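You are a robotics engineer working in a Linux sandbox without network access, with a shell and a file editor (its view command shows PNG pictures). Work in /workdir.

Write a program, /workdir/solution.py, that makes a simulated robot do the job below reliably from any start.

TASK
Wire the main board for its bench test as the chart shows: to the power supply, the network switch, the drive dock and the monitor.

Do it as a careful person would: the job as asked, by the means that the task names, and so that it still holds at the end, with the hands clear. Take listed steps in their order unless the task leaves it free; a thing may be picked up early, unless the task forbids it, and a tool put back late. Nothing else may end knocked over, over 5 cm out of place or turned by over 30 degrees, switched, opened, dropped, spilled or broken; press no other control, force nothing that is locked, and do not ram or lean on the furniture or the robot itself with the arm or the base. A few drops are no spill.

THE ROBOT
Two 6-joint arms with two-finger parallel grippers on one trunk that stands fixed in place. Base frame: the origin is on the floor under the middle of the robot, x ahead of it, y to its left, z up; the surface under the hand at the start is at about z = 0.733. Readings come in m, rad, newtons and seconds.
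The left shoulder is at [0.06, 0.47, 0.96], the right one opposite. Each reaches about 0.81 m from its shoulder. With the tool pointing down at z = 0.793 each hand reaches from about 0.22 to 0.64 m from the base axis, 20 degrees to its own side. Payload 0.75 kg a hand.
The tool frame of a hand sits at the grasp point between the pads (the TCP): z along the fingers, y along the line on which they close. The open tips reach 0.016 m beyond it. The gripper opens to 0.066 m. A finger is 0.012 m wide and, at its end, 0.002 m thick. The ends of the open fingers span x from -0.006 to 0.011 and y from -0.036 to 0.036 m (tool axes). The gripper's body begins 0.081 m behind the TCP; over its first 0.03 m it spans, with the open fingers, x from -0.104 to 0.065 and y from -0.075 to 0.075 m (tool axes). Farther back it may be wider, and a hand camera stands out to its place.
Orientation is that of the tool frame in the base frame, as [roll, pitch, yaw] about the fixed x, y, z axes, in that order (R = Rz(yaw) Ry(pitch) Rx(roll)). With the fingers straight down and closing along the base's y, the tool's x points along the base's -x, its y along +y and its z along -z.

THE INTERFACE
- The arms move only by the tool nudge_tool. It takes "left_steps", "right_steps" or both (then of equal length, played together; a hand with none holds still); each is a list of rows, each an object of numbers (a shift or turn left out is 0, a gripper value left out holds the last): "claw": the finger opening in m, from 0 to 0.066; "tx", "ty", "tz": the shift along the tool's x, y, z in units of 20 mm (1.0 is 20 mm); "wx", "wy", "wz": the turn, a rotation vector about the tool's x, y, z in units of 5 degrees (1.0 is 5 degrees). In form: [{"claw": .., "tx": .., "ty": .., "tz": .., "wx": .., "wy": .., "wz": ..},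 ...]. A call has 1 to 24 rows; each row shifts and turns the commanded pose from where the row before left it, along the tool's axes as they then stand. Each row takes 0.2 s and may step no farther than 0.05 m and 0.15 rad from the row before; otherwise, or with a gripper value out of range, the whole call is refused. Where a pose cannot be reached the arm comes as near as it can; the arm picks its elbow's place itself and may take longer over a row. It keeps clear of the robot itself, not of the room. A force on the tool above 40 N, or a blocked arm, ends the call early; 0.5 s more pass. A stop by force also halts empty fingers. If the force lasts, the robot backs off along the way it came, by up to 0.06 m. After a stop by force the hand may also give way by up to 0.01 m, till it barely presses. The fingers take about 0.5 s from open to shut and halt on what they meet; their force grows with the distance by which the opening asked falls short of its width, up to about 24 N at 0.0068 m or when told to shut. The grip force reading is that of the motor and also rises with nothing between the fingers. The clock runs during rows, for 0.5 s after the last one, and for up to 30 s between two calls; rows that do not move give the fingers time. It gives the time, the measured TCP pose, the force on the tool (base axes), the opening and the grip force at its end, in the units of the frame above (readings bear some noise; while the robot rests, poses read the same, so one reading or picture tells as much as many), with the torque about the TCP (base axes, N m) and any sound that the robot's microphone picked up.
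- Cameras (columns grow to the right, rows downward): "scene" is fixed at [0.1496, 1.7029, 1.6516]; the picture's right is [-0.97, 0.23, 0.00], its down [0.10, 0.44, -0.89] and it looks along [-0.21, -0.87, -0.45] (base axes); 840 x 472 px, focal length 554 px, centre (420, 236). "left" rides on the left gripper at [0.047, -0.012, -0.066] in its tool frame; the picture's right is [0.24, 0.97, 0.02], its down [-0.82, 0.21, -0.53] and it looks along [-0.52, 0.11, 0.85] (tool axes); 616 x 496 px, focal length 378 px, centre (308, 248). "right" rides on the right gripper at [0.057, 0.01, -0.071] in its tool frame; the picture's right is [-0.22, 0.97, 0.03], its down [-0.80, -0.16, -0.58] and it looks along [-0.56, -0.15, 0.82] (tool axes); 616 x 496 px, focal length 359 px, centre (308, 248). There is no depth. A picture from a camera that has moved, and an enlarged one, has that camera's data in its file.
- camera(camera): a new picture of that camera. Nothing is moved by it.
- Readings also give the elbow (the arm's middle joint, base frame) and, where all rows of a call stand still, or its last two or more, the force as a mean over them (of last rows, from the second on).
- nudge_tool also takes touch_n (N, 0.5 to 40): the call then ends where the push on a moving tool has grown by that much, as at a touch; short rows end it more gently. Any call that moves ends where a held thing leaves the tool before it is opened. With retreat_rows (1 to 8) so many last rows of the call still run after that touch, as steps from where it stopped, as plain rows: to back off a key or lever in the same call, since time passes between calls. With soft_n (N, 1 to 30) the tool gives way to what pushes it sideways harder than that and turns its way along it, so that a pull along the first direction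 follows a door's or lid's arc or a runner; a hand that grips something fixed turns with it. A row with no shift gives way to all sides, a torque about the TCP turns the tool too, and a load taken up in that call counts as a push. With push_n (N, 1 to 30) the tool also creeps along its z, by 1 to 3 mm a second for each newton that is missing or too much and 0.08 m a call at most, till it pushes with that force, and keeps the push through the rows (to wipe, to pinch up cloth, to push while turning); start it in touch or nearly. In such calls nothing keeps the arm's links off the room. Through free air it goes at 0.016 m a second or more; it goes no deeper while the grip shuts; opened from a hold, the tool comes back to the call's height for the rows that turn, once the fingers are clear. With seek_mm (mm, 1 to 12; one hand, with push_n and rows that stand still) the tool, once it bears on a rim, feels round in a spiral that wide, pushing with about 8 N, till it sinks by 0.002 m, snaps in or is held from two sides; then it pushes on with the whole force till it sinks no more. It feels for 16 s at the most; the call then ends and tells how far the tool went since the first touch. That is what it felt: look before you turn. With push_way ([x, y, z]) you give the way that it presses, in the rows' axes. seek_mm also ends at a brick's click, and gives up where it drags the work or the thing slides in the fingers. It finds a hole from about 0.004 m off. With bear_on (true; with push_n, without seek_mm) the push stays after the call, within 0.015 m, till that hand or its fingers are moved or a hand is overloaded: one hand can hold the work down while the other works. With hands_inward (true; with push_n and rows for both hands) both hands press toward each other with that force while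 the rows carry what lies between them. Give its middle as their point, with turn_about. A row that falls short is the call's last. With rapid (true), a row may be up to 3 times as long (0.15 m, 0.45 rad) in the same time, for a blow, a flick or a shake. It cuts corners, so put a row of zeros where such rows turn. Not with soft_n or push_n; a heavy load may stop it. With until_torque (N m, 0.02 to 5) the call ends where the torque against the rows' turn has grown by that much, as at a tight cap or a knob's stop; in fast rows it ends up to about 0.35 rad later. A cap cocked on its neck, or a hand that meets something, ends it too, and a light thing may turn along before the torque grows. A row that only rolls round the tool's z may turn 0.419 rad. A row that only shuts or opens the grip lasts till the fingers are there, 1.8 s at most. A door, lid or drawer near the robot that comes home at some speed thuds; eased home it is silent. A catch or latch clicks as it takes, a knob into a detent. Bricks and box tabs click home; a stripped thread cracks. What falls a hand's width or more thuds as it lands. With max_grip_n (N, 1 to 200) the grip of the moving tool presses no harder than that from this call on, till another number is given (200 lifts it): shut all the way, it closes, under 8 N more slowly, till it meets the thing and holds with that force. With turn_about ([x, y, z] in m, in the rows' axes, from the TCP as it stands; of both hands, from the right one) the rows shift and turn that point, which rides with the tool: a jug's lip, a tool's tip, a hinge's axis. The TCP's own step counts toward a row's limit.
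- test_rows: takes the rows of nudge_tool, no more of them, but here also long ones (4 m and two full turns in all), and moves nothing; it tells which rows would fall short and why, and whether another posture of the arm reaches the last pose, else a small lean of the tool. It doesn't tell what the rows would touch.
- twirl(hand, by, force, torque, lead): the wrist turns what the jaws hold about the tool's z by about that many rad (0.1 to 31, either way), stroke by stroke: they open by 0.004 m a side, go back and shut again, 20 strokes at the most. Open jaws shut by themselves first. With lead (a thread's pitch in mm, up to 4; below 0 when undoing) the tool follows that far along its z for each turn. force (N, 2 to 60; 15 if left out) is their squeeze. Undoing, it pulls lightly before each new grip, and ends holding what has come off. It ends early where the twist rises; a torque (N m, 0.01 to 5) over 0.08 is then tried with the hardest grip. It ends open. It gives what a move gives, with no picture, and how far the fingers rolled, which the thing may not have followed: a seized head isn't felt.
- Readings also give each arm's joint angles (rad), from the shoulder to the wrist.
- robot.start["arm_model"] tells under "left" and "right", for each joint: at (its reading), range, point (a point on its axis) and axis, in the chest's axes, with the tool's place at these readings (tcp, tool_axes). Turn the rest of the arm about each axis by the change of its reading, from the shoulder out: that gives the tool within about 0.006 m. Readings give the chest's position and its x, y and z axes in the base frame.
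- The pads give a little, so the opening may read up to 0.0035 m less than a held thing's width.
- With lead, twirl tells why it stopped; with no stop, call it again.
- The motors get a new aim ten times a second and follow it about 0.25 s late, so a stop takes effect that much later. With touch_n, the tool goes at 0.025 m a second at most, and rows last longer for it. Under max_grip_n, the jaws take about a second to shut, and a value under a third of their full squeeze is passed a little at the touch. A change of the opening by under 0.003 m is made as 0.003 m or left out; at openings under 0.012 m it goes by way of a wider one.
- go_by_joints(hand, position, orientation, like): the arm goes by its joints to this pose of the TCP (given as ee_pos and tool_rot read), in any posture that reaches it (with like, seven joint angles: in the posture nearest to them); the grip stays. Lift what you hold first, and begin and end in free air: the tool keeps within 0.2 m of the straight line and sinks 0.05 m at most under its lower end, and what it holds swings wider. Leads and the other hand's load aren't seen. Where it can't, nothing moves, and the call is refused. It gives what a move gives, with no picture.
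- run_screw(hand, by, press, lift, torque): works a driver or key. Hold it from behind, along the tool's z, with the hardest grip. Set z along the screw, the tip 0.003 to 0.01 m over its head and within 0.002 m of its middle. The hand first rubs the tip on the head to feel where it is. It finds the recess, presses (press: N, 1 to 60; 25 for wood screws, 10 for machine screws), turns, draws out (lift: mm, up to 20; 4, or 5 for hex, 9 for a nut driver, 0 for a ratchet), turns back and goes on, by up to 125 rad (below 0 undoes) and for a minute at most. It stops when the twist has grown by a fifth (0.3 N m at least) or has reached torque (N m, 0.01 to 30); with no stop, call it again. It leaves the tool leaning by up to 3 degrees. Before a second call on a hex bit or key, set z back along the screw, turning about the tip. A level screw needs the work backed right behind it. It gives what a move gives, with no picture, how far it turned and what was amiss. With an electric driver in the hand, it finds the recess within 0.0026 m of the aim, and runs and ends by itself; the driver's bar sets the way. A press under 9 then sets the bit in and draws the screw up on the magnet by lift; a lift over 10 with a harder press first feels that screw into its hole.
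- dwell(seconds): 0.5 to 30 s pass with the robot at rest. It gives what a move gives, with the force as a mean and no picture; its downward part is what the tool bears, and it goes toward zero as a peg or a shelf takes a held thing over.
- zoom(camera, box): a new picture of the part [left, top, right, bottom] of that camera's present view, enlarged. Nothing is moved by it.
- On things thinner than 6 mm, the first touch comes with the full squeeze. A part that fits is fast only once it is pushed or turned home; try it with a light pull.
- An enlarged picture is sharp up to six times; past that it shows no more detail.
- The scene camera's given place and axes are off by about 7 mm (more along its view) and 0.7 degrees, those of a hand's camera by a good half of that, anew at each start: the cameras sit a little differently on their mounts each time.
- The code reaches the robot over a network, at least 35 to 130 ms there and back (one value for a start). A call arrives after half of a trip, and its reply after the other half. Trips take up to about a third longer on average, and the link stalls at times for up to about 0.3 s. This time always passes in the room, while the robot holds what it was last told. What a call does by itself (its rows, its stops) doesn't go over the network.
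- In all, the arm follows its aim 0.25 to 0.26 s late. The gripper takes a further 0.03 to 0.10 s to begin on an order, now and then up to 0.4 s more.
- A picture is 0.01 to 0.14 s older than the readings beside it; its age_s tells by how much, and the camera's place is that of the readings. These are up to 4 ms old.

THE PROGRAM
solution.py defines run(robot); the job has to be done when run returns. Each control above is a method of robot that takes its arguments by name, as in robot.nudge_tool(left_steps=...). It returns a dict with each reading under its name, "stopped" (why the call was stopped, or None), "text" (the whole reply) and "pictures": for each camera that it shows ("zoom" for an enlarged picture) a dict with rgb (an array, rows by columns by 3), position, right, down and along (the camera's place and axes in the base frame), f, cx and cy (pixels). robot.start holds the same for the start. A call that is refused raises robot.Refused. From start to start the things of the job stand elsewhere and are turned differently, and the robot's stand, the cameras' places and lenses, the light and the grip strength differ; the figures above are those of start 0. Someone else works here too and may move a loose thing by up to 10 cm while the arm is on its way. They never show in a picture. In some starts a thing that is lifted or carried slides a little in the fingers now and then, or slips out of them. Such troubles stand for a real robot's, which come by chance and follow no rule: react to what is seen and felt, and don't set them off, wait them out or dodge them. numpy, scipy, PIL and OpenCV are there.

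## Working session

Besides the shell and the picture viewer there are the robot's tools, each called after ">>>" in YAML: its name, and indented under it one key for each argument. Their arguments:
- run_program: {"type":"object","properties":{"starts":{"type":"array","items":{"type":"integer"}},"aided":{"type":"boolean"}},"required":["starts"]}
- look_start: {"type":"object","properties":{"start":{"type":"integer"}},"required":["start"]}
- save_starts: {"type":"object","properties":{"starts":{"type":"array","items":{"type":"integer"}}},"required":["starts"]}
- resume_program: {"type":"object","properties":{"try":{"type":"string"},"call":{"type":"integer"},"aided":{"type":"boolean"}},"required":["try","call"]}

Start 0 reads:
time: 0.0
left_ee_pos: [0.2848, 0.0443, 1.0447]
left_tool_rot: [3.126, -0.009, 3.136]
left_force: [0.7, 0.1, 0.6]
left_wrist_torque: [0.01, 0.02, -0.01]
left_gripper_width: 0.0661
left_gripper_force: 0.0
left_joint angles: [1.086, 0.466, 0.0, 0.96, 0.0, 1.735, 1.08]
left_elbow: [0.148, 0.3041, 1.201]
right_ee_pos: [0.3901, -0.2666, 1.06]
right_tool_rot: [-3.133, -0.012, -3.14]
right_force: [0.8, 0.5, -0.8]
right_wrist_torque: [0.02, -0.05, -0.02]
right_gripper_width: 0.0661
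right_gripper_force: 0.0
right_joint angles: [0.553, 0.106, 0.0, 1.438, 0.0, 1.613, 0.55]
right_elbow: [0.1373, -0.4219, 1.2519]
chest position: [0.0, -0.0, 0.9602]
chest axes: [[1.0, -0.0003, 0.0], [0.0003, 1.0, 0.0], [0.0, 0.0, 1.0]]
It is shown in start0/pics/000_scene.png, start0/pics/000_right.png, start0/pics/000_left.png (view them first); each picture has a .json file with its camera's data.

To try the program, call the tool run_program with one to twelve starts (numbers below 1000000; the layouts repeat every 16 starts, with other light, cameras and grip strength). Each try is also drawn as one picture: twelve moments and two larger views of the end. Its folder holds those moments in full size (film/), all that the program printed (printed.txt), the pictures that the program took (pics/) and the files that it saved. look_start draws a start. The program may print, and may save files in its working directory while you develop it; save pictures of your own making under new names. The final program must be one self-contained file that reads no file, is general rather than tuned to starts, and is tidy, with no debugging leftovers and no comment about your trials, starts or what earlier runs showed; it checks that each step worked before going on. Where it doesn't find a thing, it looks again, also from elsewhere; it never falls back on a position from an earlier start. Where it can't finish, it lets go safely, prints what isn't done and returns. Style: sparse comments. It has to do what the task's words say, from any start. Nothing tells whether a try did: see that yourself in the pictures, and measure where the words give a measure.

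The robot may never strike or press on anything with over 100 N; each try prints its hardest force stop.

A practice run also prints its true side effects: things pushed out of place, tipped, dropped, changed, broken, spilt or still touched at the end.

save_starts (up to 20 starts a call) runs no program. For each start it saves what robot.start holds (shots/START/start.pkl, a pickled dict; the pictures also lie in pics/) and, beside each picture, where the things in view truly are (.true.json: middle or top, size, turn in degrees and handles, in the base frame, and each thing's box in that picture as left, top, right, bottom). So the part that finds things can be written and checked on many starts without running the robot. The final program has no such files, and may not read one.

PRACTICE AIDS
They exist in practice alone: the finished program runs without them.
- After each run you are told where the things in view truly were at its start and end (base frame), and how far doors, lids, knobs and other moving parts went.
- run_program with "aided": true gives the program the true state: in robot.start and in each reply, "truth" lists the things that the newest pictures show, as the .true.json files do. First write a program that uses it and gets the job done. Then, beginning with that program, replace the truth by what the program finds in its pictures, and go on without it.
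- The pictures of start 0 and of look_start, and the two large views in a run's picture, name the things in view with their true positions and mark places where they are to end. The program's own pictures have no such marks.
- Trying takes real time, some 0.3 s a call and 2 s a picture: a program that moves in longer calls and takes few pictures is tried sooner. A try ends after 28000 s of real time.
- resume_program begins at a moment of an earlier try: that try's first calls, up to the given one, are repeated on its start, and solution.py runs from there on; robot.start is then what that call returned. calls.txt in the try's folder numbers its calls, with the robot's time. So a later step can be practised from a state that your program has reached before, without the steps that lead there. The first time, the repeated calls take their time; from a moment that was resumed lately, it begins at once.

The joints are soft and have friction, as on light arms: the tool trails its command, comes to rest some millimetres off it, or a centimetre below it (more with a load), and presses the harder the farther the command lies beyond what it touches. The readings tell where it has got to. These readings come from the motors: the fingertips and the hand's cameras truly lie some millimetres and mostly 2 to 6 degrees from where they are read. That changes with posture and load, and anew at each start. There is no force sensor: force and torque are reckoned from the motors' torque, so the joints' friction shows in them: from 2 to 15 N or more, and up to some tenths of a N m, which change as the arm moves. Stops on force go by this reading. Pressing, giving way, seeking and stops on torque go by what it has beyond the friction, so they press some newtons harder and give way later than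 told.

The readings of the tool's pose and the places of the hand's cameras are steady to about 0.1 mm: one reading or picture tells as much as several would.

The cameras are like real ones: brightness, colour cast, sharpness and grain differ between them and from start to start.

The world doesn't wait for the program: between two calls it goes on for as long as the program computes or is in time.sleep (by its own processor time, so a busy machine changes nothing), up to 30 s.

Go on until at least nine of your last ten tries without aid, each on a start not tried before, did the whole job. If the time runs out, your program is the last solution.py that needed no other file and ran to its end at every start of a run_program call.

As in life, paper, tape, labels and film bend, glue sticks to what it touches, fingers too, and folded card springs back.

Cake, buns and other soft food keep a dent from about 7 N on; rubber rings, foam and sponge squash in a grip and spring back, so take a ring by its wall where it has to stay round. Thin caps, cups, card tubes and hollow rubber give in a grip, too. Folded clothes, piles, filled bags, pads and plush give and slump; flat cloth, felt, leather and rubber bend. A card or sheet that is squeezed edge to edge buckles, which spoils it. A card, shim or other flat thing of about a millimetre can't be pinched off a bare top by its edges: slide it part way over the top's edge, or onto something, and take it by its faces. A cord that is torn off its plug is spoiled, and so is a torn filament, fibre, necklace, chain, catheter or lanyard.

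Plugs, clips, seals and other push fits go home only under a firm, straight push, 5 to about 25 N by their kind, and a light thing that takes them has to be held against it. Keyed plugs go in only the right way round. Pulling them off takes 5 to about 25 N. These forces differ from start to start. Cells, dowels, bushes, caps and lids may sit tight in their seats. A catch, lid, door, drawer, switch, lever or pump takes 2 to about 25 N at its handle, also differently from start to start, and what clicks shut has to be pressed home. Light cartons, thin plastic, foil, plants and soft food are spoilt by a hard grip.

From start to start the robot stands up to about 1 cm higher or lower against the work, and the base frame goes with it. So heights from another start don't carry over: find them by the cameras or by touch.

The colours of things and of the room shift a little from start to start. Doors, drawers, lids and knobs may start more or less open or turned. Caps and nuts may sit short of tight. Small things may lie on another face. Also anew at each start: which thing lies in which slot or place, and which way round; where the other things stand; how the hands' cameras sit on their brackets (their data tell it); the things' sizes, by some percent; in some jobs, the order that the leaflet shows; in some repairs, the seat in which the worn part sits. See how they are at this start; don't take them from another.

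```bash
cd /workdir && ls -laR . | head -50 && for f in start0/pics/*.json; do echo $f; cat $f; echo; done; nproc; free -g; python3 -V
```

```text
.:
total 16
drwxr-xr-x  4 agent agent 4096 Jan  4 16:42 .
drwxr-xr-x 22 root  root  4096 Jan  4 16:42 ..
drwxr-xr-x  2 agent agent 4096 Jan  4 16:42 pics
drwxr-xr-x  3 agent agent 4096 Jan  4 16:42 start0

./pics:
total 8
drwxr-xr-x 2 agent agent 4096 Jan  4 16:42 .
drwxr-xr-x 4 agent agent 4096 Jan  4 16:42 ..

./start0:
total 12
drwxr-xr-x 3 agent agent 4096 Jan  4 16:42 .
drwxr-xr-x 4 agent agent 4096 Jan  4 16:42 ..
drwxr-xr-x 2 agent agent 4096 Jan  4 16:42 pics

./start0/pics:
total 1436
drwxr-xr-x 2 agent agent   4096 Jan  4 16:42 .
drwxr-xr-x 3 agent agent   4096 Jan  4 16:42 ..
-rw-r--r-- 1 agent agent    198 Jan  1  1970 000_left.json
-rw-r--r-- 1 agent agent 490043 Jan  1  1970 000_left.png
-rw-r--r-- 1 agent agent    200 Jan  1  1970 000_right.json
-rw-r--r-- 1 agent agent 403015 Jan  1  1970 000_right.png
-rw-r--r-- 1 agent agent    198 Jan  1  1970 000_scene.json
-rw-r--r-- 1 agent agent 551776 Jan  1  1970 000_scene.png
start0/pics/000_left.json
{"position": [0.2379, 0.032, 1.1112], "right": [-0.2371, 0.9715, -0.0016], "down": [0.8238, 0.2019, 0.5297], "along": [0.5149, 0.1243, -0.8482], "f": 378.4, "cx": 308.0, "cy": 248.0, "age_s": 0.029}
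start0/pics/000_right.json
{"position": [0.3346, -0.256, 1.1323], "right": [0.2198, 0.9746, -0.0441], "down": [0.8069, -0.1562, 0.5696], "along": [0.5482, -0.1608, -0.8207], "f": 359.2, "cx": 308.0, "cy": 248.0, "age_s": 0.051}
start0/pics/000_scene.json
{"position": [0.1496, 1.7029, 1.6516], "right": [-0.9732, 0.2298, 0.0], "down": [0.1028, 0.4354, -0.8943], "along": [-0.2055, -0.8704, -0.4474], "f": 554.0, "cx": 420.0, "cy": 236.0, "age_s": 0.072}
2
               total        used        free      shared  buff/cache   available
Mem:               3           0           3           0           0           3
Swap:              0           0           0
Python 3.13.15
```

View /workdir/start0/pics/000_scene.png

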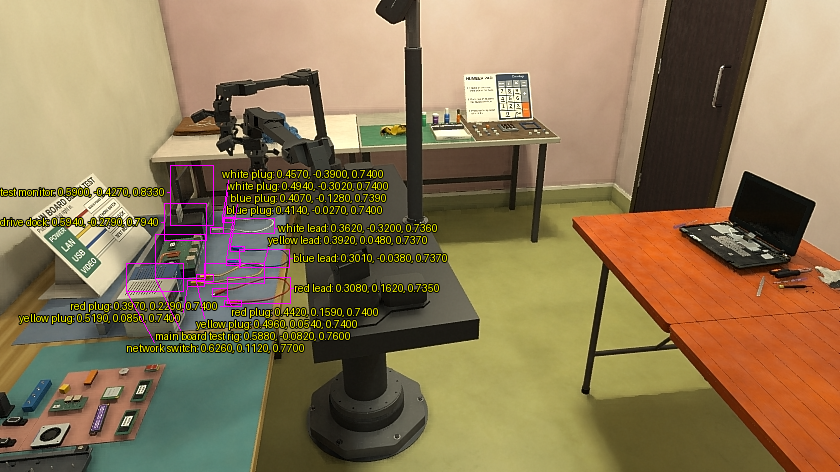

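View /workdir/start0/pics/000_right.png

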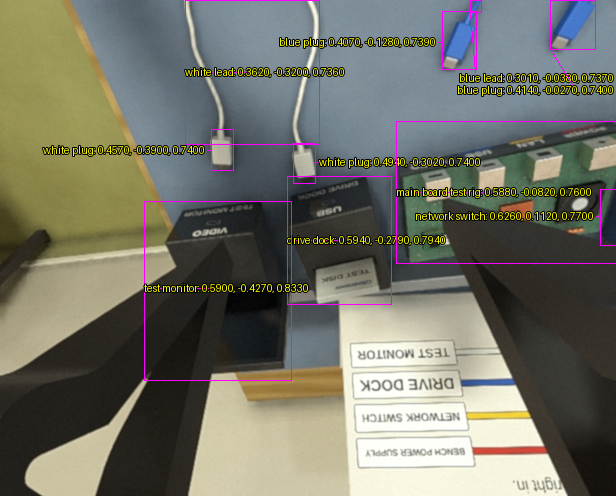

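View /workdir/start0/pics/000_left.png

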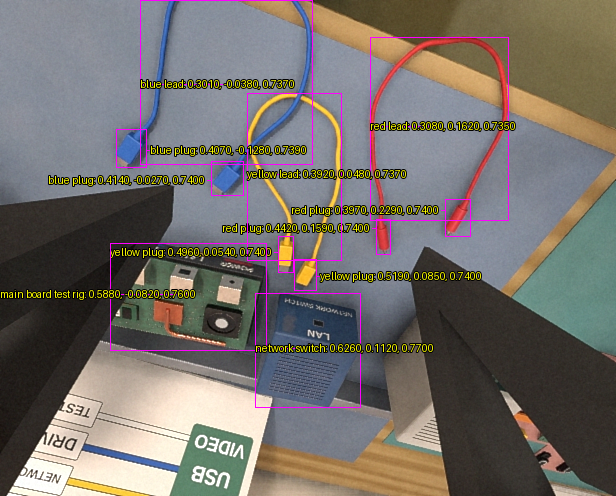

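>>> save_starts:
  starts: [0,1,2,3,4,5,6,7,8,9,10,11,12,13,14,15,16,17,18,19]

```text
shots/0: start.pkl, pics/000_scene.true.json, pics/000_right.true.json, pics/000_left.true.json
shots/1: start.pkl, pics/000_scene.true.json, pics/000_right.true.json, pics/000_left.true.json
shots/2: start.pkl, pics/000_scene.true.json, pics/000_right.true.json, pics/000_left.true.json
shots/3: start.pkl, pics/000_scene.true.json, pics/000_right.true.json, pics/000_left.true.json
shots/4: start.pkl, pics/000_scene.true.json, pics/000_right.true.json, pics/000_left.true.json
shots/5: start.pkl, pics/000_scene.true.json, pics/000_right.true.json, pics/000_left.true.json
shots/6: start.pkl, pics/000_scene.true.json, pics/000_right.true.json, pics/000_left.true.json
shots/7: start.pkl, pics/000_scene.true.json, pics/000_right.true.json, pics/000_left.true.json
shots/8: start.pkl, pics/000_scene.true.json, pics/000_right.true.json, pics/000_left.true.json
shots/9: start.pkl, pics/000_scene.true.json, pics/000_right.true.json, pics/000_left.true.json
shots/10: start.pkl, pics/000_scene.true.json, pics/000_right.true.json, pics/000_left.true.json
shots/11: start.pkl, pics/000_scene.true.json, pics/000_right.true.json, pics/000_left.true.json
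shots/12: start.pkl, pics/000_scene.true.json, pics/000_right.true.json, pics/000_left.true.json
shots/13: start.pkl, pics/000_scene.true.json, pics/000_right.true.json, pics/000_left.true.json
shots/14: start.pkl, pics/000_scene.true.json, pics/000_right.true.json, pics/000_left.true.json
shots/15: start.pkl, pics/000_scene.true.json, pics/000_right.true.json, pics/000_left.true.json
shots/16: start.pkl, pics/000_scene.true.json, pics/000_right.true.json, pics/000_left.true.json
shots/17: start.pkl, pics/000_scene.true.json, pics/000_right.true.json, pics/000_left.true.json
shots/18: start.pkl, pics/000_scene.true.json, pics/000_right.true.json, pics/000_left.true.json
shots/19: start.pkl, pics/000_scene.true.json, pics/000_right.true.json, pics/000_left.true.json
```

>>> look_start:
  start: 1

```text
time: 0.0
left_ee_pos: [0.3255, 0.1382, 1.0383]
left_tool_rot: [3.129, -0.007, 3.138]
left_force: [0.7, 0.6, -0.3]
left_wrist_torque: [0.0, 0.03, 0.03]
left_gripper_width: 0.066
left_gripper_force: 0.2
left_joint angles: [0.897, 0.234, 0.0, 1.335, 0.0, 1.585, 0.892]
left_elbow: [0.14, 0.3701, 1.238]
right_ee_pos: [0.3124, -0.1633, 1.0412]
right_tool_rot: [-3.131, -0.012, -3.138]
right_force: [0.0, -0.4, 0.1]
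right_wrist_torque: [-0.03, 0.01, 0.02]
right_gripper_width: 0.066
right_gripper_force: 0.0
right_joint angles: [0.881, 0.14, 0.0, 1.459, 0.003, 1.56, 0.876]
right_elbow: [0.124, -0.392, 1.249]
chest position: [-0.0, 0.0, 0.9599]
chest axes: [[1.0, 0.0, 0.0], [0.0, 1.0, 0.0], [0.0, 0.0, 1.0]]
pictures: runs/002_start1/pics/000_scene.png, runs/002_start1/pics/000_right.png, runs/002_start1/pics/000_left.png
```

```bash
cd /workdir && ls shots/0 shots/0/pics; for c in scene left right; do echo $c; cat shots/0/pics/000_$c.true.json; echo; done; python3 -c "
import pickle
d=pickle.load(open('shots/0/start.pkl','rb'))
for k,v in d.items():
    if k=='pictures':
        for c,p in v.items(): print(c,{a:(b if a!='rgb' else b.shape) for a,b in p.items()})
    else: print(k,repr(v))
"; pip list 2>/dev/null
```

```text
shots/0:
pics
start.pkl

shots/0/pics:
000_left.json
000_left.png
000_left.true.json
000_right.json
000_right.png
000_right.true.json
000_scene.json
000_scene.png
000_scene.true.json
scene
{"time_s": 0.0, "things": [{"name": "red lead", "centre": [0.308, 0.162, 0.735], "corners": [[0.235, 0.183, 0.734], [0.277, 0.105, 0.736], [0.422, 0.148, 0.741], [0.375, 0.23, 0.739]], "top_z": 0.741, "box": [227, 277, 290, 303]}, {"name": "red plug", "centre": [0.397, 0.229, 0.74], "size": [0.013, 0.013, 0.048], "yaw": -92.0, "tilt": 90, "foot_top_z": [0.733, 0.746], "box": [224, 300, 241, 306]}, {"name": "red plug", "centre": [0.442, 0.159, 0.74], "size": [0.013, 0.013, 0.048], "yaw": -63.0, "tilt": 88, "foot_top_z": [0.733, 0.747], "box": [212, 288, 227, 296]}, {"name": "yellow lead", "centre": [0.392, 0.048, 0.737], "corners": [[0.317, 0.039, 0.735], [0.357, -0.011, 0.735], [0.496, 0.089, 0.74], [0.496, 0.089, 0.74]], "top_z": 0.74, "box": [204, 263, 264, 283]}, {"name": "yellow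 plug", "centre": [0.519, 0.085, 0.74], "size": [0.016, 0.014, 0.052], "yaw": -100.0, "tilt": 90, "foot_top_z": [0.733, 0.747], "box": [187, 280, 204, 286]}, {"name": "yellow plug", "centre": [0.496, 0.054, 0.74], "size": [0.016, 0.014, 0.052], "yaw": -83.0, "tilt": 90, "foot_top_z": [0.733, 0.747], "box": [196, 274, 213, 281]}, {"name": "blue lead", "centre": [0.301, -0.038, 0.737], "corners": [[0.249, -0.077, 0.735], [0.388, -0.118, 0.739], [0.395, -0.017, 0.741], [0.257, 0.022, 0.735]], "top_z": 0.741, "box": [239, 249, 289, 267]}, {"name": "blue plug", "centre": [0.414, -0.027, 0.74], "size": [0.018, 0.012, 0.048], "yaw": -118.0, "tilt": 87, "foot_top_z": [0.733, 0.747], "box": [226, 259, 240, 265]}, {"name": "blue plug", "centre": [0.407, -0.128, 0.739], "size": [0.018, 0.012, 0.048], "yaw": -117.0, "tilt": 90, "foot_top_z": [0.733, 0.745], "box": [230, 246, 244, 251]}, {"name": "white lead", "centre": [0.362, -0.32, 0.736], "corners": [[0.291, -0.346, 0.735], [0.436, -0.384, 0.74], [0.472, -0.302, 0.74], [0.33, -0.264, 0.735]], "top_z": 0.74, "box": [223, 218, 274, 233]}, {"name": "white plug", "centre": [0.494, -0.302, 0.74], "size": [0.021, 0.013, 0.048], "yaw": -92.0, "tilt": 90, "foot_top_z": [0.733, 0.746], "box": [210, 227, 223, 233]}, {"name": "white plug", "centre": [0.457, -0.39, 0.74], "size": [0.021, 0.013, 0.048], "yaw": -108.0, "tilt": 90, "foot_top_z": [0.733, 0.746], "box": [222, 217, 234, 222]}, {"name": "drive dock", "centre": [0.594, -0.279, 0.794], "size": [0.097, 0.127, 0.122], "yaw": -87.0, "tilt": 0, "foot_top_z": [0.733, 0.855], "box": [164, 203, 206, 240]}, {"name": "test monitor", "centre": [0.59, -0.427, 0.833], "size": [0.165, 0.127, 0.2], "yaw": -95.0, "tilt": 0, "foot_top_z": [0.733, 0.933], "box": [170, 165, 213, 225]}, {"name": "main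 board test rig", "centre": [0.588, -0.082, 0.76], "size": [0.234, 0.127, 0.054], "yaw": -90.0, "tilt": 0, "foot_top_z": [0.733, 0.788], "box": [155, 234, 205, 278]}, {"name": "network switch", "centre": [0.626, 0.112, 0.77], "size": [0.107, 0.127, 0.073], "yaw": -92.0, "tilt": 0, "foot_top_z": [0.733, 0.806], "box": [126, 263, 183, 291]}]}
left
{"time_s": 0.0, "things": [{"name": "red lead", "centre": [0.308, 0.162, 0.735], "corners": [[0.235, 0.183, 0.734], [0.277, 0.105, 0.736], [0.422, 0.148, 0.741], [0.375, 0.23, 0.739]], "top_z": 0.741, "box": [370, 37, 508, 220]}, {"name": "red plug", "centre": [0.397, 0.229, 0.74], "size": [0.013, 0.013, 0.048], "yaw": -92.0, "tilt": 90, "foot_top_z": [0.733, 0.746], "box": [445, 199, 470, 236]}, {"name": "red plug", "centre": [0.442, 0.159, 0.74], "size": [0.013, 0.013, 0.048], "yaw": -63.0, "tilt": 88, "foot_top_z": [0.733, 0.747], "box": [376, 219, 390, 254]}, {"name": "yellow lead", "centre": [0.392, 0.048, 0.737], "corners": [[0.317, 0.039, 0.735], [0.357, -0.011, 0.735], [0.496, 0.089, 0.74], [0.496, 0.089, 0.74]], "top_z": 0.74, "box": [247, 93, 341, 260]}, {"name": "yellow plug", "centre": [0.519, 0.085, 0.74], "size": [0.016, 0.014, 0.052], "yaw": -100.0, "tilt": 90, "foot_top_z": [0.733, 0.747], "box": [294, 259, 316, 290]}, {"name": "yellow plug", "centre": [0.496, 0.054, 0.74], "size": [0.016, 0.014, 0.052], "yaw": -83.0, "tilt": 90, "foot_top_z": [0.733, 0.747], "box": [278, 236, 293, 272]}, {"name": "blue lead", "centre": [0.301, -0.038, 0.737], "corners": [[0.249, -0.077, 0.735], [0.388, -0.118, 0.739], [0.395, -0.017, 0.741], [0.257, 0.022, 0.735]], "top_z": 0.741, "box": [140, 0, 312, 164]}, {"name": "blue plug", "centre": [0.414, -0.027, 0.74], "size": [0.018, 0.012, 0.048], "yaw": -118.0, "tilt": 87, "foot_top_z":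 [0.733, 0.747], "box": [211, 161, 243, 195]}, {"name": "blue plug", "centre": [0.407, -0.128, 0.739], "size": [0.018, 0.012, 0.048], "yaw": -117.0, "tilt": 90, "foot_top_z": [0.733, 0.745], "box": [116, 129, 146, 167]}, {"name": "white lead", "centre": [0.362, -0.32, 0.736], "corners": [[0.291, -0.346, 0.735], [0.436, -0.384, 0.74], [0.472, -0.302, 0.74], [0.33, -0.264, 0.735]], "top_z": 0.74}, {"name": "white plug", "centre": [0.494, -0.302, 0.74], "size": [0.021, 0.013, 0.048], "yaw": -92.0, "tilt": 90, "foot_top_z": [0.733, 0.746]}, {"name": "white plug", "centre": [0.457, -0.39, 0.74], "size": [0.021, 0.013, 0.048], "yaw": -108.0, "tilt": 90, "foot_top_z": [0.733, 0.746]}, {"name": "drive dock", "centre": [0.594, -0.279, 0.794], "size": [0.097, 0.127, 0.122], "yaw": -87.0, "tilt": 0, "foot_top_z": [0.733, 0.855]}, {"name": "test monitor", "centre": [0.59, -0.427, 0.833], "size": [0.165, 0.127, 0.2], "yaw": -95.0, "tilt": 0, "foot_top_z": [0.733, 0.933]}, {"name": "main board test rig", "centre": [0.588, -0.082, 0.76], "size": [0.234, 0.127, 0.054], "yaw": -90.0, "tilt": 0, "foot_top_z": [0.733, 0.788], "box": [110, 243, 266, 350]}, {"name": "network switch", "centre": [0.626, 0.112, 0.77], "size": [0.107, 0.127, 0.073], "yaw": -92.0, "tilt": 0, "foot_top_z": [0.733, 0.806], "box": [255, 293, 360, 407]}]}
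right
{"time_s": 0.0, "things": [{"name": "red lead", "centre": [0.308, 0.162, 0.735], "corners": [[0.235, 0.183, 0.734], [0.277, 0.105, 0.736], [0.422, 0.148, 0.741], [0.375, 0.23, 0.739]], "top_z": 0.741}, {"name": "red plug", "centre": [0.397, 0.229, 0.74], "size": [0.013, 0.013, 0.048], "yaw": -92.0, "tilt": 90, "foot_top_z": [0.733, 0.746]}, {"name": "red plug", "centre": [0.442, 0.159, 0.74], "size": [0.013, 0.013, 0.048], "yaw": -63.0, "tilt": 88, "foot_top_z": [0.733, 0.747]}, {"name": "yellow lead", "centre": [0.392, 0.048, 0.737], "corners": [[0.317, 0.039, 0.735], [0.357, -0.011, 0.735], [0.496, 0.089, 0.74], [0.496, 0.089, 0.74]], "top_z": 0.74}, {"name": "yellow plug", "centre": [0.519, 0.085, 0.74], "size": [0.016, 0.014, 0.052], "yaw": -100.0, "tilt": 90, "foot_top_z": [0.733, 0.747]}, {"name": "yellow plug", "centre": [0.496, 0.054, 0.74], "size": [0.016, 0.014, 0.052], "yaw": -83.0, "tilt": 90, "foot_top_z": [0.733, 0.747]}, {"name": "blue lead", "centre": [0.301, -0.038, 0.737], "corners": [[0.249, -0.077, 0.735], [0.388, -0.118, 0.739], [0.395, -0.017, 0.741], [0.257, 0.022, 0.735]], "top_z": 0.741, "box": [470, 0, 481, 12]}, {"name": "blue plug", "centre": [0.414, -0.027, 0.74], "size": [0.018, 0.012, 0.048], "yaw": -118.0, "tilt": 87, "foot_top_z": [0.733, 0.747], "box": [550, 0, 595, 49]}, {"name": "blue plug", "centre": [0.407, -0.128, 0.739], "size": [0.018, 0.012, 0.048], "yaw": -117.0, "tilt": 90, "foot_top_z": [0.733, 0.745], "box": [442, 11, 476, 69]}, {"name": "white lead", "centre": [0.362, -0.32, 0.736], "corners": [[0.291, -0.346, 0.735], [0.436, -0.384, 0.74], [0.472, -0.302, 0.74], [0.33, -0.264, 0.735]], "top_z": 0.74, "box": [185, 0, 319, 144]}, {"name": "white plug", "centre": [0.494, -0.302, 0.74], "size": [0.021, 0.013, 0.048], "yaw":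 -92.0, "tilt": 90, "foot_top_z": [0.733, 0.746], "box": [293, 143, 315, 183]}, {"name": "white plug", "centre": [0.457, -0.39, 0.74], "size": [0.021, 0.013, 0.048], "yaw": -108.0, "tilt": 90, "foot_top_z": [0.733, 0.746], "box": [211, 129, 233, 170]}, {"name": "drive dock", "centre": [0.594, -0.279, 0.794], "size": [0.097, 0.127, 0.122], "yaw": -87.0, "tilt": 0, "foot_top_z": [0.733, 0.855], "box": [287, 176, 391, 304]}, {"name": "test monitor", "centre": [0.59, -0.427, 0.833], "size": [0.165, 0.127, 0.2], "yaw": -95.0, "tilt": 0, "foot_top_z": [0.733, 0.933], "box": [144, 201, 291, 380]}, {"name": "main board test rig", "centre": [0.588, -0.082, 0.76], "size": [0.234, 0.127, 0.054], "yaw": -90.0, "tilt": 0, "foot_top_z": [0.733, 0.788], "box": [396, 121, 616, 263]}, {"name": "network switch", "centre": [0.626, 0.112, 0.77], "size": [0.107, 0.127, 0.073], "yaw": -92.0, "tilt": 0, "foot_top_z": [0.733, 0.806], "box": [600, 189, 616, 245]}]}
stopped None
text 'time: 0.0\nleft_ee_pos: [0.2848, 0.0443, 1.0447]\nleft_tool_rot: [3.126, -0.009, 3.136]\nleft_force: [0.7, 0.1, 0.6]\nleft_wrist_torque: [0.01, 0.02, -0.01]\nleft_gripper_width: 0.0661\nleft_gripper_force: 0.0\nleft_joint angles: [1.086, 0.466, 0.0, 0.96, 0.0, 1.735, 1.08]\nleft_elbow: [0.148, 0.3041, 1.201]\nright_ee_pos: [0.3901, -0.2666, 1.06]\nright_tool_rot: [-3.133, -0.012, -3.14]\nright_force: [0.8, 0.5, -0.8]\nright_wrist_torque: [0.02, -0.05, -0.02]\nright_gripper_width: 0.0661\nright_gripper_force: 0.0\nright_joint angles: [0.553, 0.106, 0.0, 1.438, 0.0, 1.613, 0.55]\nright_elbow: [0.1373, -0.4219, 1.2519]\nchest position: [0.0, -0.0, 0.9602]\nchest axes: [[1.0, -0.0003, 0.0], [0.0003, 1.0, 0.0], [0.0, 0.0, 1.0]]'
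time 0.0
left_ee_pos [0.2848, 0.0443, 1.0447]
left_tool_rot [3.126, -0.009, 3.136]
left_force [0.7, 0.1, 0.6]
left_wrist_torque [0.01, 0.02, -0.01]
left_gripper_width 0.0661
left_gripper_force 0.0
left_joint angles [1.086, 0.466, 0.0, 0.96, 0.0, 1.735, 1.08]
left_elbow [0.148, 0.3041, 1.201]
right_ee_pos [0.3901, -0.2666, 1.06]
right_tool_rot [-3.133, -0.012, -3.14]
right_force [0.8, 0.5, -0.8]
right_wrist_torque [0.02, -0.05, -0.02]
right_gripper_width 0.0661
right_gripper_force 0.0
right_joint angles [0.553, 0.106, 0.0, 1.438, 0.0, 1.613, 0.55]
right_elbow [0.1373, -0.4219, 1.2519]
chest position [0.0, -0.0, 0.9602]
chest axes [[1.0, -0.0003, 0.0], [0.0003, 1.0, 0.0], [0.0, 0.0, 1.0]]
scene {'position': array([0.1496, 1.7029, 1.6516]), 'right': array([-0.9732,  0.2298,  0.    ]), 'down': array([ 0.1028,  0.4354, -0.8943]), 'along': array([-0.2055, -0.8704, -0.4474]), 'f': 554.0, 'cx': 420.0, 'cy': 236.0, 'age_s': 0.072, 'rgb': (472, 840, 3)}
right {'position': array([ 0.3346, -0.256 ,  1.1323]), 'right': array([ 0.2198,  0.9746, -0.0441]), 'down': array([ 0.8069, -0.1562,  0.5696]), 'along': array([ 0.5482, -0.1608, -0.8207]), 'f': 359.2, 'cx': 308.0, 'cy': 248.0, 'age_s': 0.051, 'rgb': (496, 616, 3)}
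left {'position': array([0.2379, 0.032 , 1.1112]), 'right': array([-0.2371,  0.9715, -0.0016]), 'down': array([0.8238, 0.2019, 0.5297]), 'along': array([ 0.5149,  0.1243, -0.8482]), 'f': 378.4, 'cx': 308.0, 'cy': 248.0, 'age_s': 0.029, 'rgb': (496, 616, 3)}
arm_model {'left': {'at': [1.0849, 0.4667, 0.0, 0.95923, 0.0007, 1.73451, 1.07966], 'range': [[-3.05433, 3.05433], [-1.81514, 1.22173], [0.0, 0.0], [0.03491, 3.10669], [-3.05433, 3.05433], [-1.8326, 2.19911], [-3.05433, 3.05433]], 'point': [[0.06, 0.47, -0.0481], [0.06, 0.47, 0.0], [0.06, 0.47, 0.0], [0.1479, 0.3036, 0.2411], [0.2403, 0.1286, 0.27], [0.2865, 0.0411, 0.2844], [0.2855, 0.0428, 0.1797]], 'axis': [[0.0, 0.0, -1.0], [0.8843, 0.467, 0.0], [0.0, 0.0, 0.0], [0.8843, 0.467, 0.0], [-0.4621, 0.875, -0.1443], [0.8843, 0.4669, -0.0008], [0.0095, -0.0164, 0.9998]], 'slides': [False, False, False, False, False, False, False], 'tcp': [0.2847, 0.0444, 0.0847], 'tool_axes': [[-1.0, 0.0046, 0.0088], [0.0047, 0.9999, 0.0164], [-0.0087, 0.0164, -0.9998]]}, 'right': {'at': [0.5524, 0.10612, 0.0, 1.43885, -0.00017, 1.61268, 0.5496], 'range': [[-3.05433, 3.05433], [-1.81514, 1.22173], [0.0, 0.0], [0.03491, 3.10669], [-3.05433, 3.05433], [-1.8326, 2.19911], [-3.05433, 3.05433]], 'point': [[0.06, -0.47, -0.048], [0.06, -0.47, 0.0], [0.06, -0.47, 0.0], [0.1375, -0.4222, 0.292], [0.3077, -0.3173, 0.2972], [0.3927, -0.2649, 0.2997], [0.3913, -0.2658, 0.195]], 'axis': [[0.0, 0.0, 1.0], [-0.5248, 0.8512, 0.0], [0.0, 0.0, 0.0], [-0.5248, 0.8512, 0.0], [0.8509, 0.5246, 0.0258], [-0.5248, 0.8512, -0.0002], [-0.0135, -0.0086, -0.9999]], 'slides': [False, False, False, False, False, False, False], 'tcp': [0.3901, -0.2666, 0.1], 'tool_axes': [[-0.9999, -0.002, 0.0128], [-0.0021, 1.0, -0.0086], [-0.0127, -0.0086, -0.9999]]}}
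```

View /workdir/runs/002_start1/pics/000_scene.png

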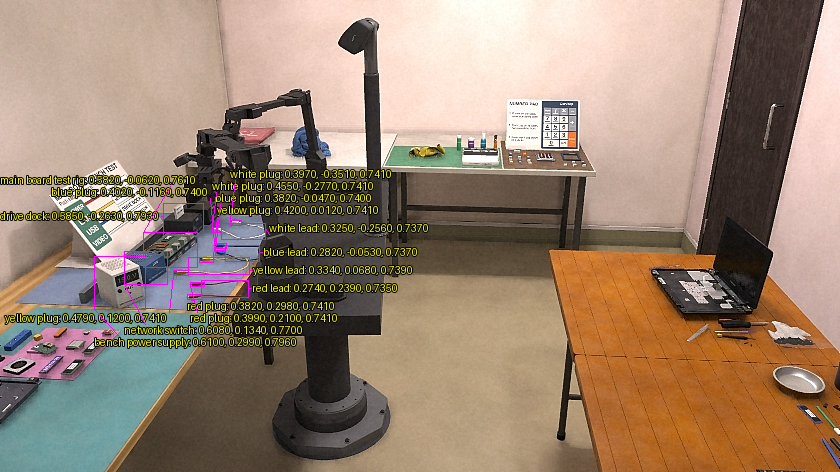

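View /workdir/runs/002_start1/pics/000_left.png

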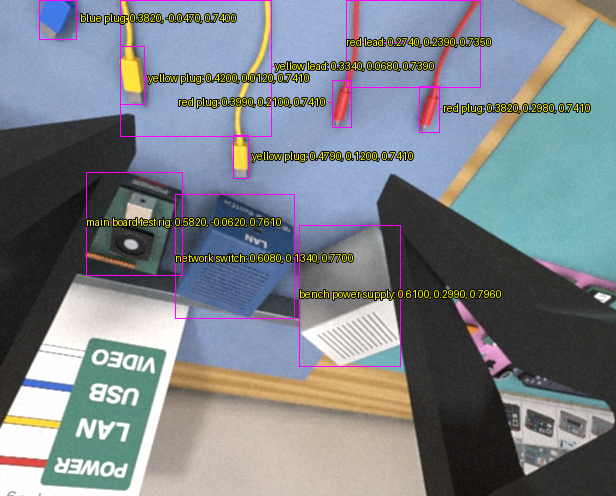

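View /workdir/runs/002_start1/pics/000_right.png

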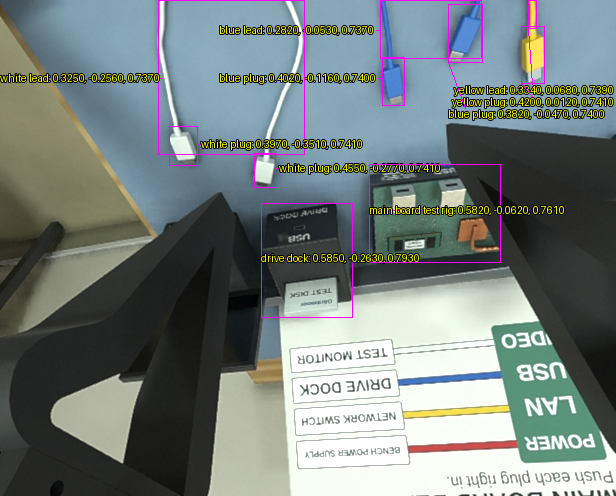

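```bash
cd /workdir && cat > tab.py <<'E'
import json,sys,pickle
for s in range(20):
    T={}
    for c in ['scene','left','right']:
        for i,t in enumerate(json.load(open(f'shots/{s}/pics/000_{c}.true.json'))['things']):
            T[(t['name'],tuple(t['centre']))]=t
    d=pickle.load(open(f'shots/{s}/start.pkl','rb'))
    print('---',s,d['left_ee_pos'],d['right_ee_pos'],d['pictures']['scene']['position'])
    for k,t in sorted(T.items()):
        if 'size' in t: print('  ',t['name'][:12].ljust(12),t['centre'],t['size'],t['yaw'],t['tilt'],t['foot_top_z'], {a:b for a,b in t.items() if a not in ('name','centre','size','yaw','tilt','foot_top_z','box')} or '')
E
python3 tab.py | head -150
```

```text
--- 0 [0.2848, 0.0443, 1.0447] [0.3901, -0.2666, 1.06] [0.1496 1.7029 1.6516]
   blue plug    [0.407, -0.128, 0.739] [0.018, 0.012, 0.048] -117.0 90 [0.733, 0.745] 
   blue plug    [0.414, -0.027, 0.74] [0.018, 0.012, 0.048] -118.0 87 [0.733, 0.747] 
   drive dock   [0.594, -0.279, 0.794] [0.097, 0.127, 0.122] -87.0 0 [0.733, 0.855] 
   main board t [0.588, -0.082, 0.76] [0.234, 0.127, 0.054] -90.0 0 [0.733, 0.788] 
   network swit [0.626, 0.112, 0.77] [0.107, 0.127, 0.073] -92.0 0 [0.733, 0.806] 
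   red plug     [0.397, 0.229, 0.74] [0.013, 0.013, 0.048] -92.0 90 [0.733, 0.746] 
   red plug     [0.442, 0.159, 0.74] [0.013, 0.013, 0.048] -63.0 88 [0.733, 0.747] 
   test monitor [0.59, -0.427, 0.833] [0.165, 0.127, 0.2] -95.0 0 [0.733, 0.933] 
   white plug   [0.457, -0.39, 0.74] [0.021, 0.013, 0.048] -108.0 90 [0.733, 0.746] 
   white plug   [0.494, -0.302, 0.74] [0.021, 0.013, 0.048] -92.0 90 [0.733, 0.746] 
   yellow plug  [0.496, 0.054, 0.74] [0.016, 0.014, 0.052] -83.0 90 [0.733, 0.747] 
   yellow plug  [0.519, 0.085, 0.74] [0.016, 0.014, 0.052] -100.0 90 [0.733, 0.747] 
--- 1 [0.3255, 0.1382, 1.0383] [0.3124, -0.1633, 1.0412] [-0.3142  2.191   1.7508]
   bench power  [0.61, 0.299, 0.796] [0.094, 0.13, 0.122] -132.0 0 [0.735, 0.857] 
   blue plug    [0.382, -0.047, 0.74] [0.017, 0.011, 0.046] -119.0 90 [0.735, 0.746] 
   blue plug    [0.402, -0.116, 0.74] [0.017, 0.011, 0.046] -91.0 90 [0.735, 0.746] 
   drive dock   [0.585, -0.263, 0.793] [0.094, 0.122, 0.117] -96.0 0 [0.735, 0.852] 
   main board t [0.582, -0.062, 0.761] [0.225, 0.122, 0.053] -100.0 0 [0.735, 0.787] 
   network swit [0.608, 0.134, 0.77] [0.103, 0.122, 0.07] -107.0 0 [0.735, 0.805] 
   red plug     [0.382, 0.298, 0.741] [0.012, 0.012, 0.046] -80.0 90 [0.734, 0.748] 
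   red plug     [0.399, 0.21, 0.741] [0.012, 0.012, 0.046] -86.0 90 [0.734, 0.748] 
   white plug   [0.397, -0.351, 0.741] [0.021, 0.012, 0.046] -102.0 90 [0.735, 0.747] 
   white plug   [0.455, -0.277, 0.741] [0.021, 0.012, 0.046] -122.0 90 [0.735, 0.747] 
   yellow plug  [0.42, 0.012, 0.741] [0.015, 0.013, 0.05] -84.0 90 [0.735, 0.748] 
   yellow plug  [0.479, 0.12, 0.741] [0.015, 0.013, 0.05] -80.0 90 [0.735, 0.748] 
--- 2 [0.3299, 0.1264, 1.0069] [0.3245, -0.1385, 1.0047] [-0.0393  1.4247  1.4408]
   blue plug    [0.447, -0.084, 0.742] [0.018, 0.012, 0.048] -144.0 90 [0.736, 0.748] 
   blue plug    [0.465, -0.193, 0.742] [0.018, 0.012, 0.048] -119.0 90 [0.736, 0.748] 
   drive dock   [0.602, -0.176, 0.798] [0.098, 0.128, 0.123] -87.0 0 [0.736, 0.859] 
   main board t [0.586, 0.019, 0.764] [0.236, 0.128, 0.055] -90.0 0 [0.736, 0.791] 
   network swit [0.57, 0.248, 0.773] [0.108, 0.128, 0.074] -89.0 0 [0.736, 0.81] 
   red plug     [0.389, 0.409, 0.743] [0.013, 0.013, 0.049] -54.0 90 [0.736, 0.749] 
   red plug     [0.428, 0.318, 0.743] [0.013, 0.013, 0.049] -69.0 90 [0.736, 0.749] 
   test monitor [0.608, -0.311, 0.837] [0.167, 0.128, 0.202] -87.0 0 [0.736, 0.938] 
   white plug   [0.334, -0.239, 0.743] [0.022, 0.013, 0.048] -51.0 90 [0.736, 0.749] 
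   white plug   [0.381, -0.326, 0.743] [0.022, 0.013, 0.048] -39.0 90 [0.736, 0.749] 
   yellow plug  [0.45, 0.13, 0.743] [0.016, 0.014, 0.052] -86.0 90 [0.736, 0.75] 
   yellow plug  [0.477, 0.196, 0.743] [0.016, 0.014, 0.052] -78.0 90 [0.736, 0.75] 
--- 3 [0.3609, 0.2096, 1.0006] [0.337, -0.1018, 0.9887] [-0.0309 -1.4933  1.2019]
   bench power  [0.474, 0.413, 0.804] [0.095, 0.132, 0.123] -91.0 0 [0.742, 0.865] 
   blue plug    [0.406, -0.09, 0.748] [0.017, 0.011, 0.047] -77.0 90 [0.742, 0.753] 
   blue plug    [0.439, -0.127, 0.75] [0.017, 0.011, 0.047] -88.0 83 [0.741, 0.758] 
   drive dock   [0.559, -0.153, 0.801] [0.095, 0.123, 0.119] -87.0 0 [0.742, 0.861] 
   main board t [0.555, 0.038, 0.769] [0.228, 0.123, 0.053] -81.0 0 [0.742, 0.795] 
   network swit [0.554, 0.242, 0.778] [0.104, 0.123, 0.071] -86.0 0 [0.742, 0.813] 
   red plug     [0.352, 0.298, 0.748] [0.012, 0.012, 0.047] -55.0 90 [0.742, 0.754] 
   red plug     [0.419, 0.307, 0.748] [0.012, 0.012, 0.047] -46.0 90 [0.742, 0.755] 
   white plug   [0.409, -0.236, 0.748] [0.021, 0.012, 0.047] -115.0 90 [0.742, 0.754] 
   white plug   [0.478, -0.125, 0.748] [0.021, 0.012, 0.047] -144.0 90 [0.742, 0.754] 
   yellow plug  [0.406, 0.116, 0.749] [0.015, 0.013, 0.05] -85.0 90 [0.742, 0.755] 
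   yellow plug  [0.418, 0.007, 0.749] [0.015, 0.013, 0.05] -96.0 90 [0.742, 0.755] 
--- 4 [0.2787, 0.0742, 1.0587] [0.3509, -0.2263, 1.039] [-0.1172 -1.5409  1.4378]
   blue plug    [0.4, -0.166, 0.749] [0.018, 0.012, 0.048] -135.0 90 [0.743, 0.755] 
   blue plug    [0.487, -0.105, 0.749] [0.018, 0.012, 0.048] -127.0 90 [0.743, 0.755] 
   drive dock   [0.599, -0.296, 0.804] [0.098, 0.127, 0.122] -92.0 0 [0.743, 0.865] 
   main board t [0.607, -0.096, 0.771] [0.234, 0.127, 0.055] -89.0 0 [0.743, 0.798] 
   network swit [0.59, 0.114, 0.78] [0.107, 0.127, 0.073] -87.0 0 [0.743, 0.816] 
   red plug     [0.43, 0.168, 0.75] [0.013, 0.013, 0.048] -73.0 90 [0.743, 0.756] 
   red plug     [0.448, 0.246, 0.75] [0.013, 0.013, 0.048] -91.0 90 [0.743, 0.756] 
   test monitor [0.588, -0.434, 0.843] [0.166, 0.127, 0.2] -88.0 0 [0.743, 0.943] 
   white plug   [0.458, -0.243, 0.75] [0.021, 0.013, 0.048] -65.0 90 [0.743, 0.756] 
   white plug   [0.474, -0.319, 0.75] [0.021, 0.013, 0.048] -55.0 90 [0.743, 0.756] 
   yellow plug  [0.398, 0.067, 0.75] [0.016, 0.014, 0.052] -61.0 90 [0.743, 0.757] 
   yellow plug  [0.44, -0.011, 0.751] [0.016, 0.014, 0.052] -59.0 88 [0.743, 0.758] 
--- 5 [0.2675, 0.1099, 1.071] [0.3925, -0.1379, 0.955] [ 0.0765 -1.4097  1.4092]
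   blue plug    [0.357, -0.127, 0.742] [0.018, 0.012, 0.049] -45.0 90 [0.736, 0.748] 
   blue plug    [0.439, -0.125, 0.742] [0.018, 0.012, 0.049] -48.0 90 [0.736, 0.748] 
   drive dock   [0.57, -0.173, 0.798] [0.1, 0.129, 0.124] -84.0 0 [0.736, 0.86] 
   main board t [0.545, 0.024, 0.764] [0.239, 0.129, 0.056] -81.0 0 [0.736, 0.792] 
   network swit [0.554, 0.232, 0.773] [0.11, 0.129, 0.075] -87.0 0 [0.736, 0.811] 
   red plug     [0.357, 0.302, 0.742] [0.013, 0.013, 0.049] -92.0 90 [0.736, 0.749] 
   red plug     [0.394, 0.38, 0.742] [0.013, 0.013, 0.049] -87.0 90 [0.736, 0.749] 
   test monitor [0.583, -0.317, 0.838] [0.169, 0.129, 0.204] -87.0 0 [0.736, 0.94] 
   white plug   [0.351, -0.333, 0.742] [0.022, 0.013, 0.049] -119.0 90 [0.736, 0.749] 
   white plug   [0.376, -0.28, 0.742] [0.022, 0.013, 0.049] -120.0 90 [0.736, 0.749] 
   yellow plug  [0.369, 0.11, 0.743] [0.016, 0.014, 0.053] -123.0 90 [0.736, 0.75] 
   yellow plug  [0.383, 0.142, 0.743] [0.016, 0.014, 0.053] -169.0 90 [0.736, 0.75] 
--- 6 [0.3936, 0.1358, 0.9653] [0.3586, -0.2126, 1.0569] [-0.2137 -1.6742  1.5772]
   bench power  [0.573, 0.362, 0.81] [0.098, 0.136, 0.127] -124.0 0 [0.746, 0.873] 
   blue plug    [0.365, -0.081, 0.752] [0.018, 0.012, 0.048] -100.0 90 [0.746, 0.758] 
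   blue plug    [0.372, 0.004, 0.753] [0.018, 0.012, 0.048] -108.0 86 [0.746, 0.76] 
   drive dock   [0.532, -0.233, 0.807] [0.098, 0.127, 0.122] -99.0 0 [0.746, 0.869] 
   main board t [0.556, -0.042, 0.774] [0.235, 0.127, 0.055] -102.0 0 [0.746, 0.801] 
   network swit [0.571, 0.162, 0.783] [0.107, 0.127, 0.073] -99.0 0 [0.746, 0.82] 
   red plug     [0.316, 0.194, 0.753] [0.013, 0.013, 0.048] -118.0 90 [0.746, 0.759] 
   red plug     [0.399, 0.24, 0.753] [0.013, 0.013, 0.048] -123.0 90 [0.746, 0.759] 
   white plug   [0.353, -0.182, 0.753] [0.021, 0.013, 0.048] -60.0 90 [0.746, 0.759] 
   white plug   [0.385, -0.27, 0.753] [0.021, 0.013, 0.048] -75.0 90 [0.746, 0.759] 
   yellow plug  [0.426, 0.139, 0.753] [0.016, 0.014, 0.052] -83.0 90 [0.746, 0.76] 
   yellow plug  [0.436, 0.05, 0.753] [0.016, 0.014, 0.052] -85.0 90 [0.746, 0.76] 
--- 7 [0.3197, 0.1501, 1.0576] [0.3225, -0.143, 1.0518] [-0.1452 -1.4883  1.2768]
   blue plug    [0.378, -0.203, 0.733] [0.017, 0.011, 0.046] -131.0 90 [0.728, 0.739] 
   blue plug    [0.414, -0.122, 0.733] [0.017, 0.011, 0.046] -125.0 90 [0.728, 0.739] 
   drive dock   [0.556, -0.17, 0.786] [0.094, 0.122, 0.117] -93.0 0 [0.728, 0.845] 
   main board t [0.601, 0.009, 0.754] [0.225, 0.122, 0.052] -95.0 0 [0.728, 0.78] 
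   network swit [0.593, 0.225, 0.763] [0.103, 0.122, 0.07] -82.0 0 [0.728, 0.798] 
   red plug     [0.376, 0.133, 0.734] [0.012, 0.012, 0.046] -99.0 90 [0.727, 0.74] 
   red plug     [0.391, 0.221, 0.734] [0.012, 0.012, 0.046] -100.0 90 [0.727, 0.74] 
   test monitor [0.601, -0.335, 0.824] [0.159, 0.122, 0.192] -92.0 0 [0.728, 0.92] 
   white plug   [0.439, -0.358, 0.734] [0.021, 0.012, 0.046] -94.0 90 [0.728, 0.74] 
   white plug   [0.493, -0.299, 0.734] [0.021, 0.012, 0.046] -117.0 90 [0.728, 0.74] 
   yellow plug  [0.435, 0.158, 0.734] [0.015, 0.013, 0.05] -153.0 90 [0.728, 0.741] 
   yellow plug  [0.484, 0.197, 0.734] [0.015, 0.013, 0.05] -158.0 90 [0.728, 0.741] 
--- 8 [0.3703, 0.3321, 1.0241] [0.3482, -0.0445, 0.9549] [ 0.1367 -1.7106  1.4452]
   bench power  [0.539, 0.507, 0.799] [0.095, 0.132, 0.123] -81.0 0 [0.738, 0.861] 
   blue plug    [0.422, -0.052, 0.743] [0.017, 0.011, 0.046] -103.0 90 [0.738, 0.749] 
   blue plug    [0.507, -0.003, 0.743] [0.017, 0.011, 0.046] -128.0 90 [0.738, 0.749] 
   drive dock   [0.663, -0.056, 0.797] [0.095, 0.123, 0.118] -85.0 0 [0.738, 0.856] 
   main board t [0.608, 0.129, 0.764] [0.227, 0.123, 0.053] -79.0 0 [0.738, 0.791] 
   network swit [0.58, 0.325, 0.773] [0.104, 0.123, 0.071] -74.0 0 [0.738, 0.809] 
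   red plug     [0.413, 0.324, 0.744] [0.012, 0.012, 0.047] -103.0 90 [0.737, 0.75] 
   red plug     [0.422, 0.441, 0.744] [0.012, 0.012, 0.047] -73.0 90 [0.737, 0.75] 
   white plug   [0.421, -0.101, 0.744] [0.021, 0.012, 0.046] -26.0 90 [0.738, 0.75] 
   white plug   [0.537, -0.185, 0.744] [0.021, 0.012, 0.046] -26.0 90 [0.738, 0.75] 
   yellow plug  [0.47, 0.283, 0.744] [0.015, 0.013, 0.05] -65.0 90 [0.738, 0.751] 
   yellow plug  [0.508, 0.177, 0.744] [0.015, 0.013, 0.05] -88.0 90 [0.738, 0.751] 
--- 9 [0.3931, 0.3667, 0.9861] [0.2838, -0.0514, 1.0708] [ 0.2526 -1.2552  1.5238]
   bench power  [0.465, 0.454, 0.789] [0.094, 0.13, 0.122] -73.0 0 [0.728, 0.85] 
   blue plug    [0.349, 0.048, 0.734] [0.017, 0.011, 0.046] -19.0 90 [0.728, 0.74] 
   blue plug    [0.439, -0.003, 0.734] [0.017, 0.011, 0.046] -40.0 90 [0.728, 0.74] 
   main board t [0.534, 0.098, 0.754] [0.225, 0.122, 0.052] -78.0 0 [0.728, 0.781] 
   network swit [0.501, 0.31, 0.763] [0.103, 0.122, 0.07] -86.0 0 [0.728, 0.798] 
   red plug     [0.4, 0.363, 0.734] [0.012, 0.012, 0.046] -111.0 90 [0.728, 0.74] 
   red plug     [0.405, 0.265, 0.734] [0.012, 0.012, 0.046] -115.0 90 [0.728, 0.741] 
   white plug   [0.39, -0.203, 0.735] [0.021, 0.012, 0.046] -126.0 91 [0.728, 0.742] 
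   white plug   [0.443, -0.191, 0.734] [0.021, 0.012, 0.046] -58.0 90 [0.728, 0.74] 
   wireless car [0.406, 0.672, 0.741] [0.022, 0.03, 0.004] -86.0 0 [0.739, 0.743] 
   yellow plug  [0.353, 0.236, 0.735] [0.015, 0.013, 0.05] -49.0 90 [0.728, 0.741] 
   yellow plug  [0.367, 0.136, 0.735] [0.015, 0.013, 0.05] -45.0 90 [0.728, 0.741] 
--- 10 [0.2701, 0.1012, 1.074] [0.2593, -0.1279, 1.0804] [-0.0619  1.463   1.3623]
   blue plug    [0.444, -0.097, 0.753] [0.017, 0.011, 0.047] -69.0 90 [0.747, 0.758] 
   blue plug    [0.465, -0.208, 0.753] [0.017, 0.011, 0.047] -90.0 90 [0.747, 0.758] 
   network swit [0.592, 0.166, 0.783] [0.105, 0.124, 0.072] -114.0 0 [0.747, 0.818] 
   red plug     [0.376, 0.197, 0.753] [0.012, 0.012, 0.047] -109.0 90 [0.747, 0.759] 
   red plug     [0.444, 0.283, 0.753] [0.012, 0.012, 0.047] -102.0 90 [0.747, 0.76] 
   white plug   [0.458, -0.274, 0.753] [0.021, 0.012, 0.047] -88.0 90 [0.747, 0.759] 
   white plug   [0.46, -0.341, 0.753] [0.021, 0.012, 0.047] -66.0 90 [0.747, 0.759] 
   yellow plug  [0.401, 0.066, 0.754] [0.015, 0.013, 0.051] -105.0 90 [0.747, 0.76] 
   yellow plug  [0.416, -0.059, 0.754] [0.015, 0.013, 0.051] -83.0 90 [0.747, 0.76] 
--- 11 [0.398, 0.2316, 0.9875] [0.3271, -0.1315, 1.0539] [-0.8954 -0.7768  2.1214]
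   bench power  [0.533, 0.432, 0.795] [0.098, 0.136, 0.127] -84.0 0 [0.732, 0.859] 
   blue plug    [0.341, -0.043, 0.737] [0.018, 0.012, 0.048] -127.0 90 [0.732, 0.743] 
   blue plug    [0.374, 0.007, 0.737] [0.018, 0.012, 0.048] -130.0 90 [0.732, 0.743] 
   drive dock   [0.572, -0.146, 0.793] [0.098, 0.127, 0.122] -89.0 0 [0.732, 0.854] 
   main board t [0.583, 0.052, 0.759] [0.234, 0.127, 0.055] -85.0 0 [0.732, 0.786] 
   network swit [0.567, 0.293, 0.768] [0.107, 0.127, 0.073] -92.0 0 [0.732, 0.805] 
   red plug     [0.351, 0.3, 0.738] [0.013, 0.013, 0.048] -126.0 90 [0.732, 0.744] 
   red plug     [0.449, 0.372, 0.738] [0.013, 0.013, 0.048] -123.0 90 [0.731, 0.744] 
   white plug   [0.399, -0.199, 0.738] [0.021, 0.013, 0.048] -92.0 90 [0.732, 0.744] 
```

```bash
cd /workdir && mkdir -p v && python3 -c "
import pickle,numpy as np
from PIL import Image
ims=[]
for s in range(2,8):
    d=pickle.load(open(f'shots/{s}/start.pkl','rb'))
    ims.append(np.vstack([d['pictures']['left']['rgb'][::-1,::-1],d['pictures']['right']['rgb'][::-1,::-1]]))
Image.fromarray(np.hstack(ims[:3])).save('v/a.png')
Image.fromarray(np.hstack(ims[3:])).save('v/b.png')
import cv2,scipy;print(cv2.__version__,scipy.__version__,np.__version__)
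"; python3 -c "import torch" ; python3 -c "import mujoco"; python3 -c "import matplotlib"; which gcc g++ cc
```

```text
4.12.0 1.16.1 2.3.5Traceback (most recent call last):
  File "<string>", line 1, in <module>
    import torch
ModuleNotFoundError: No module named 'torch'
Traceback (most recent call last):
  File "<string>", line 1, in <module>
    import matplotlib
ModuleNotFoundError: No module named 'matplotlib'
which: no gcc in (/usr/local/sbin:/usr/local/bin:/usr/sbin:/usr/bin:/sbin:/bin)
which: no g++ in (/usr/local/sbin:/usr/local/bin:/usr/sbin:/usr/bin:/sbin:/bin)
which: no cc in (/usr/local/sbin:/usr/local/bin:/usr/sbin:/usr/bin:/sbin:/bin)
```

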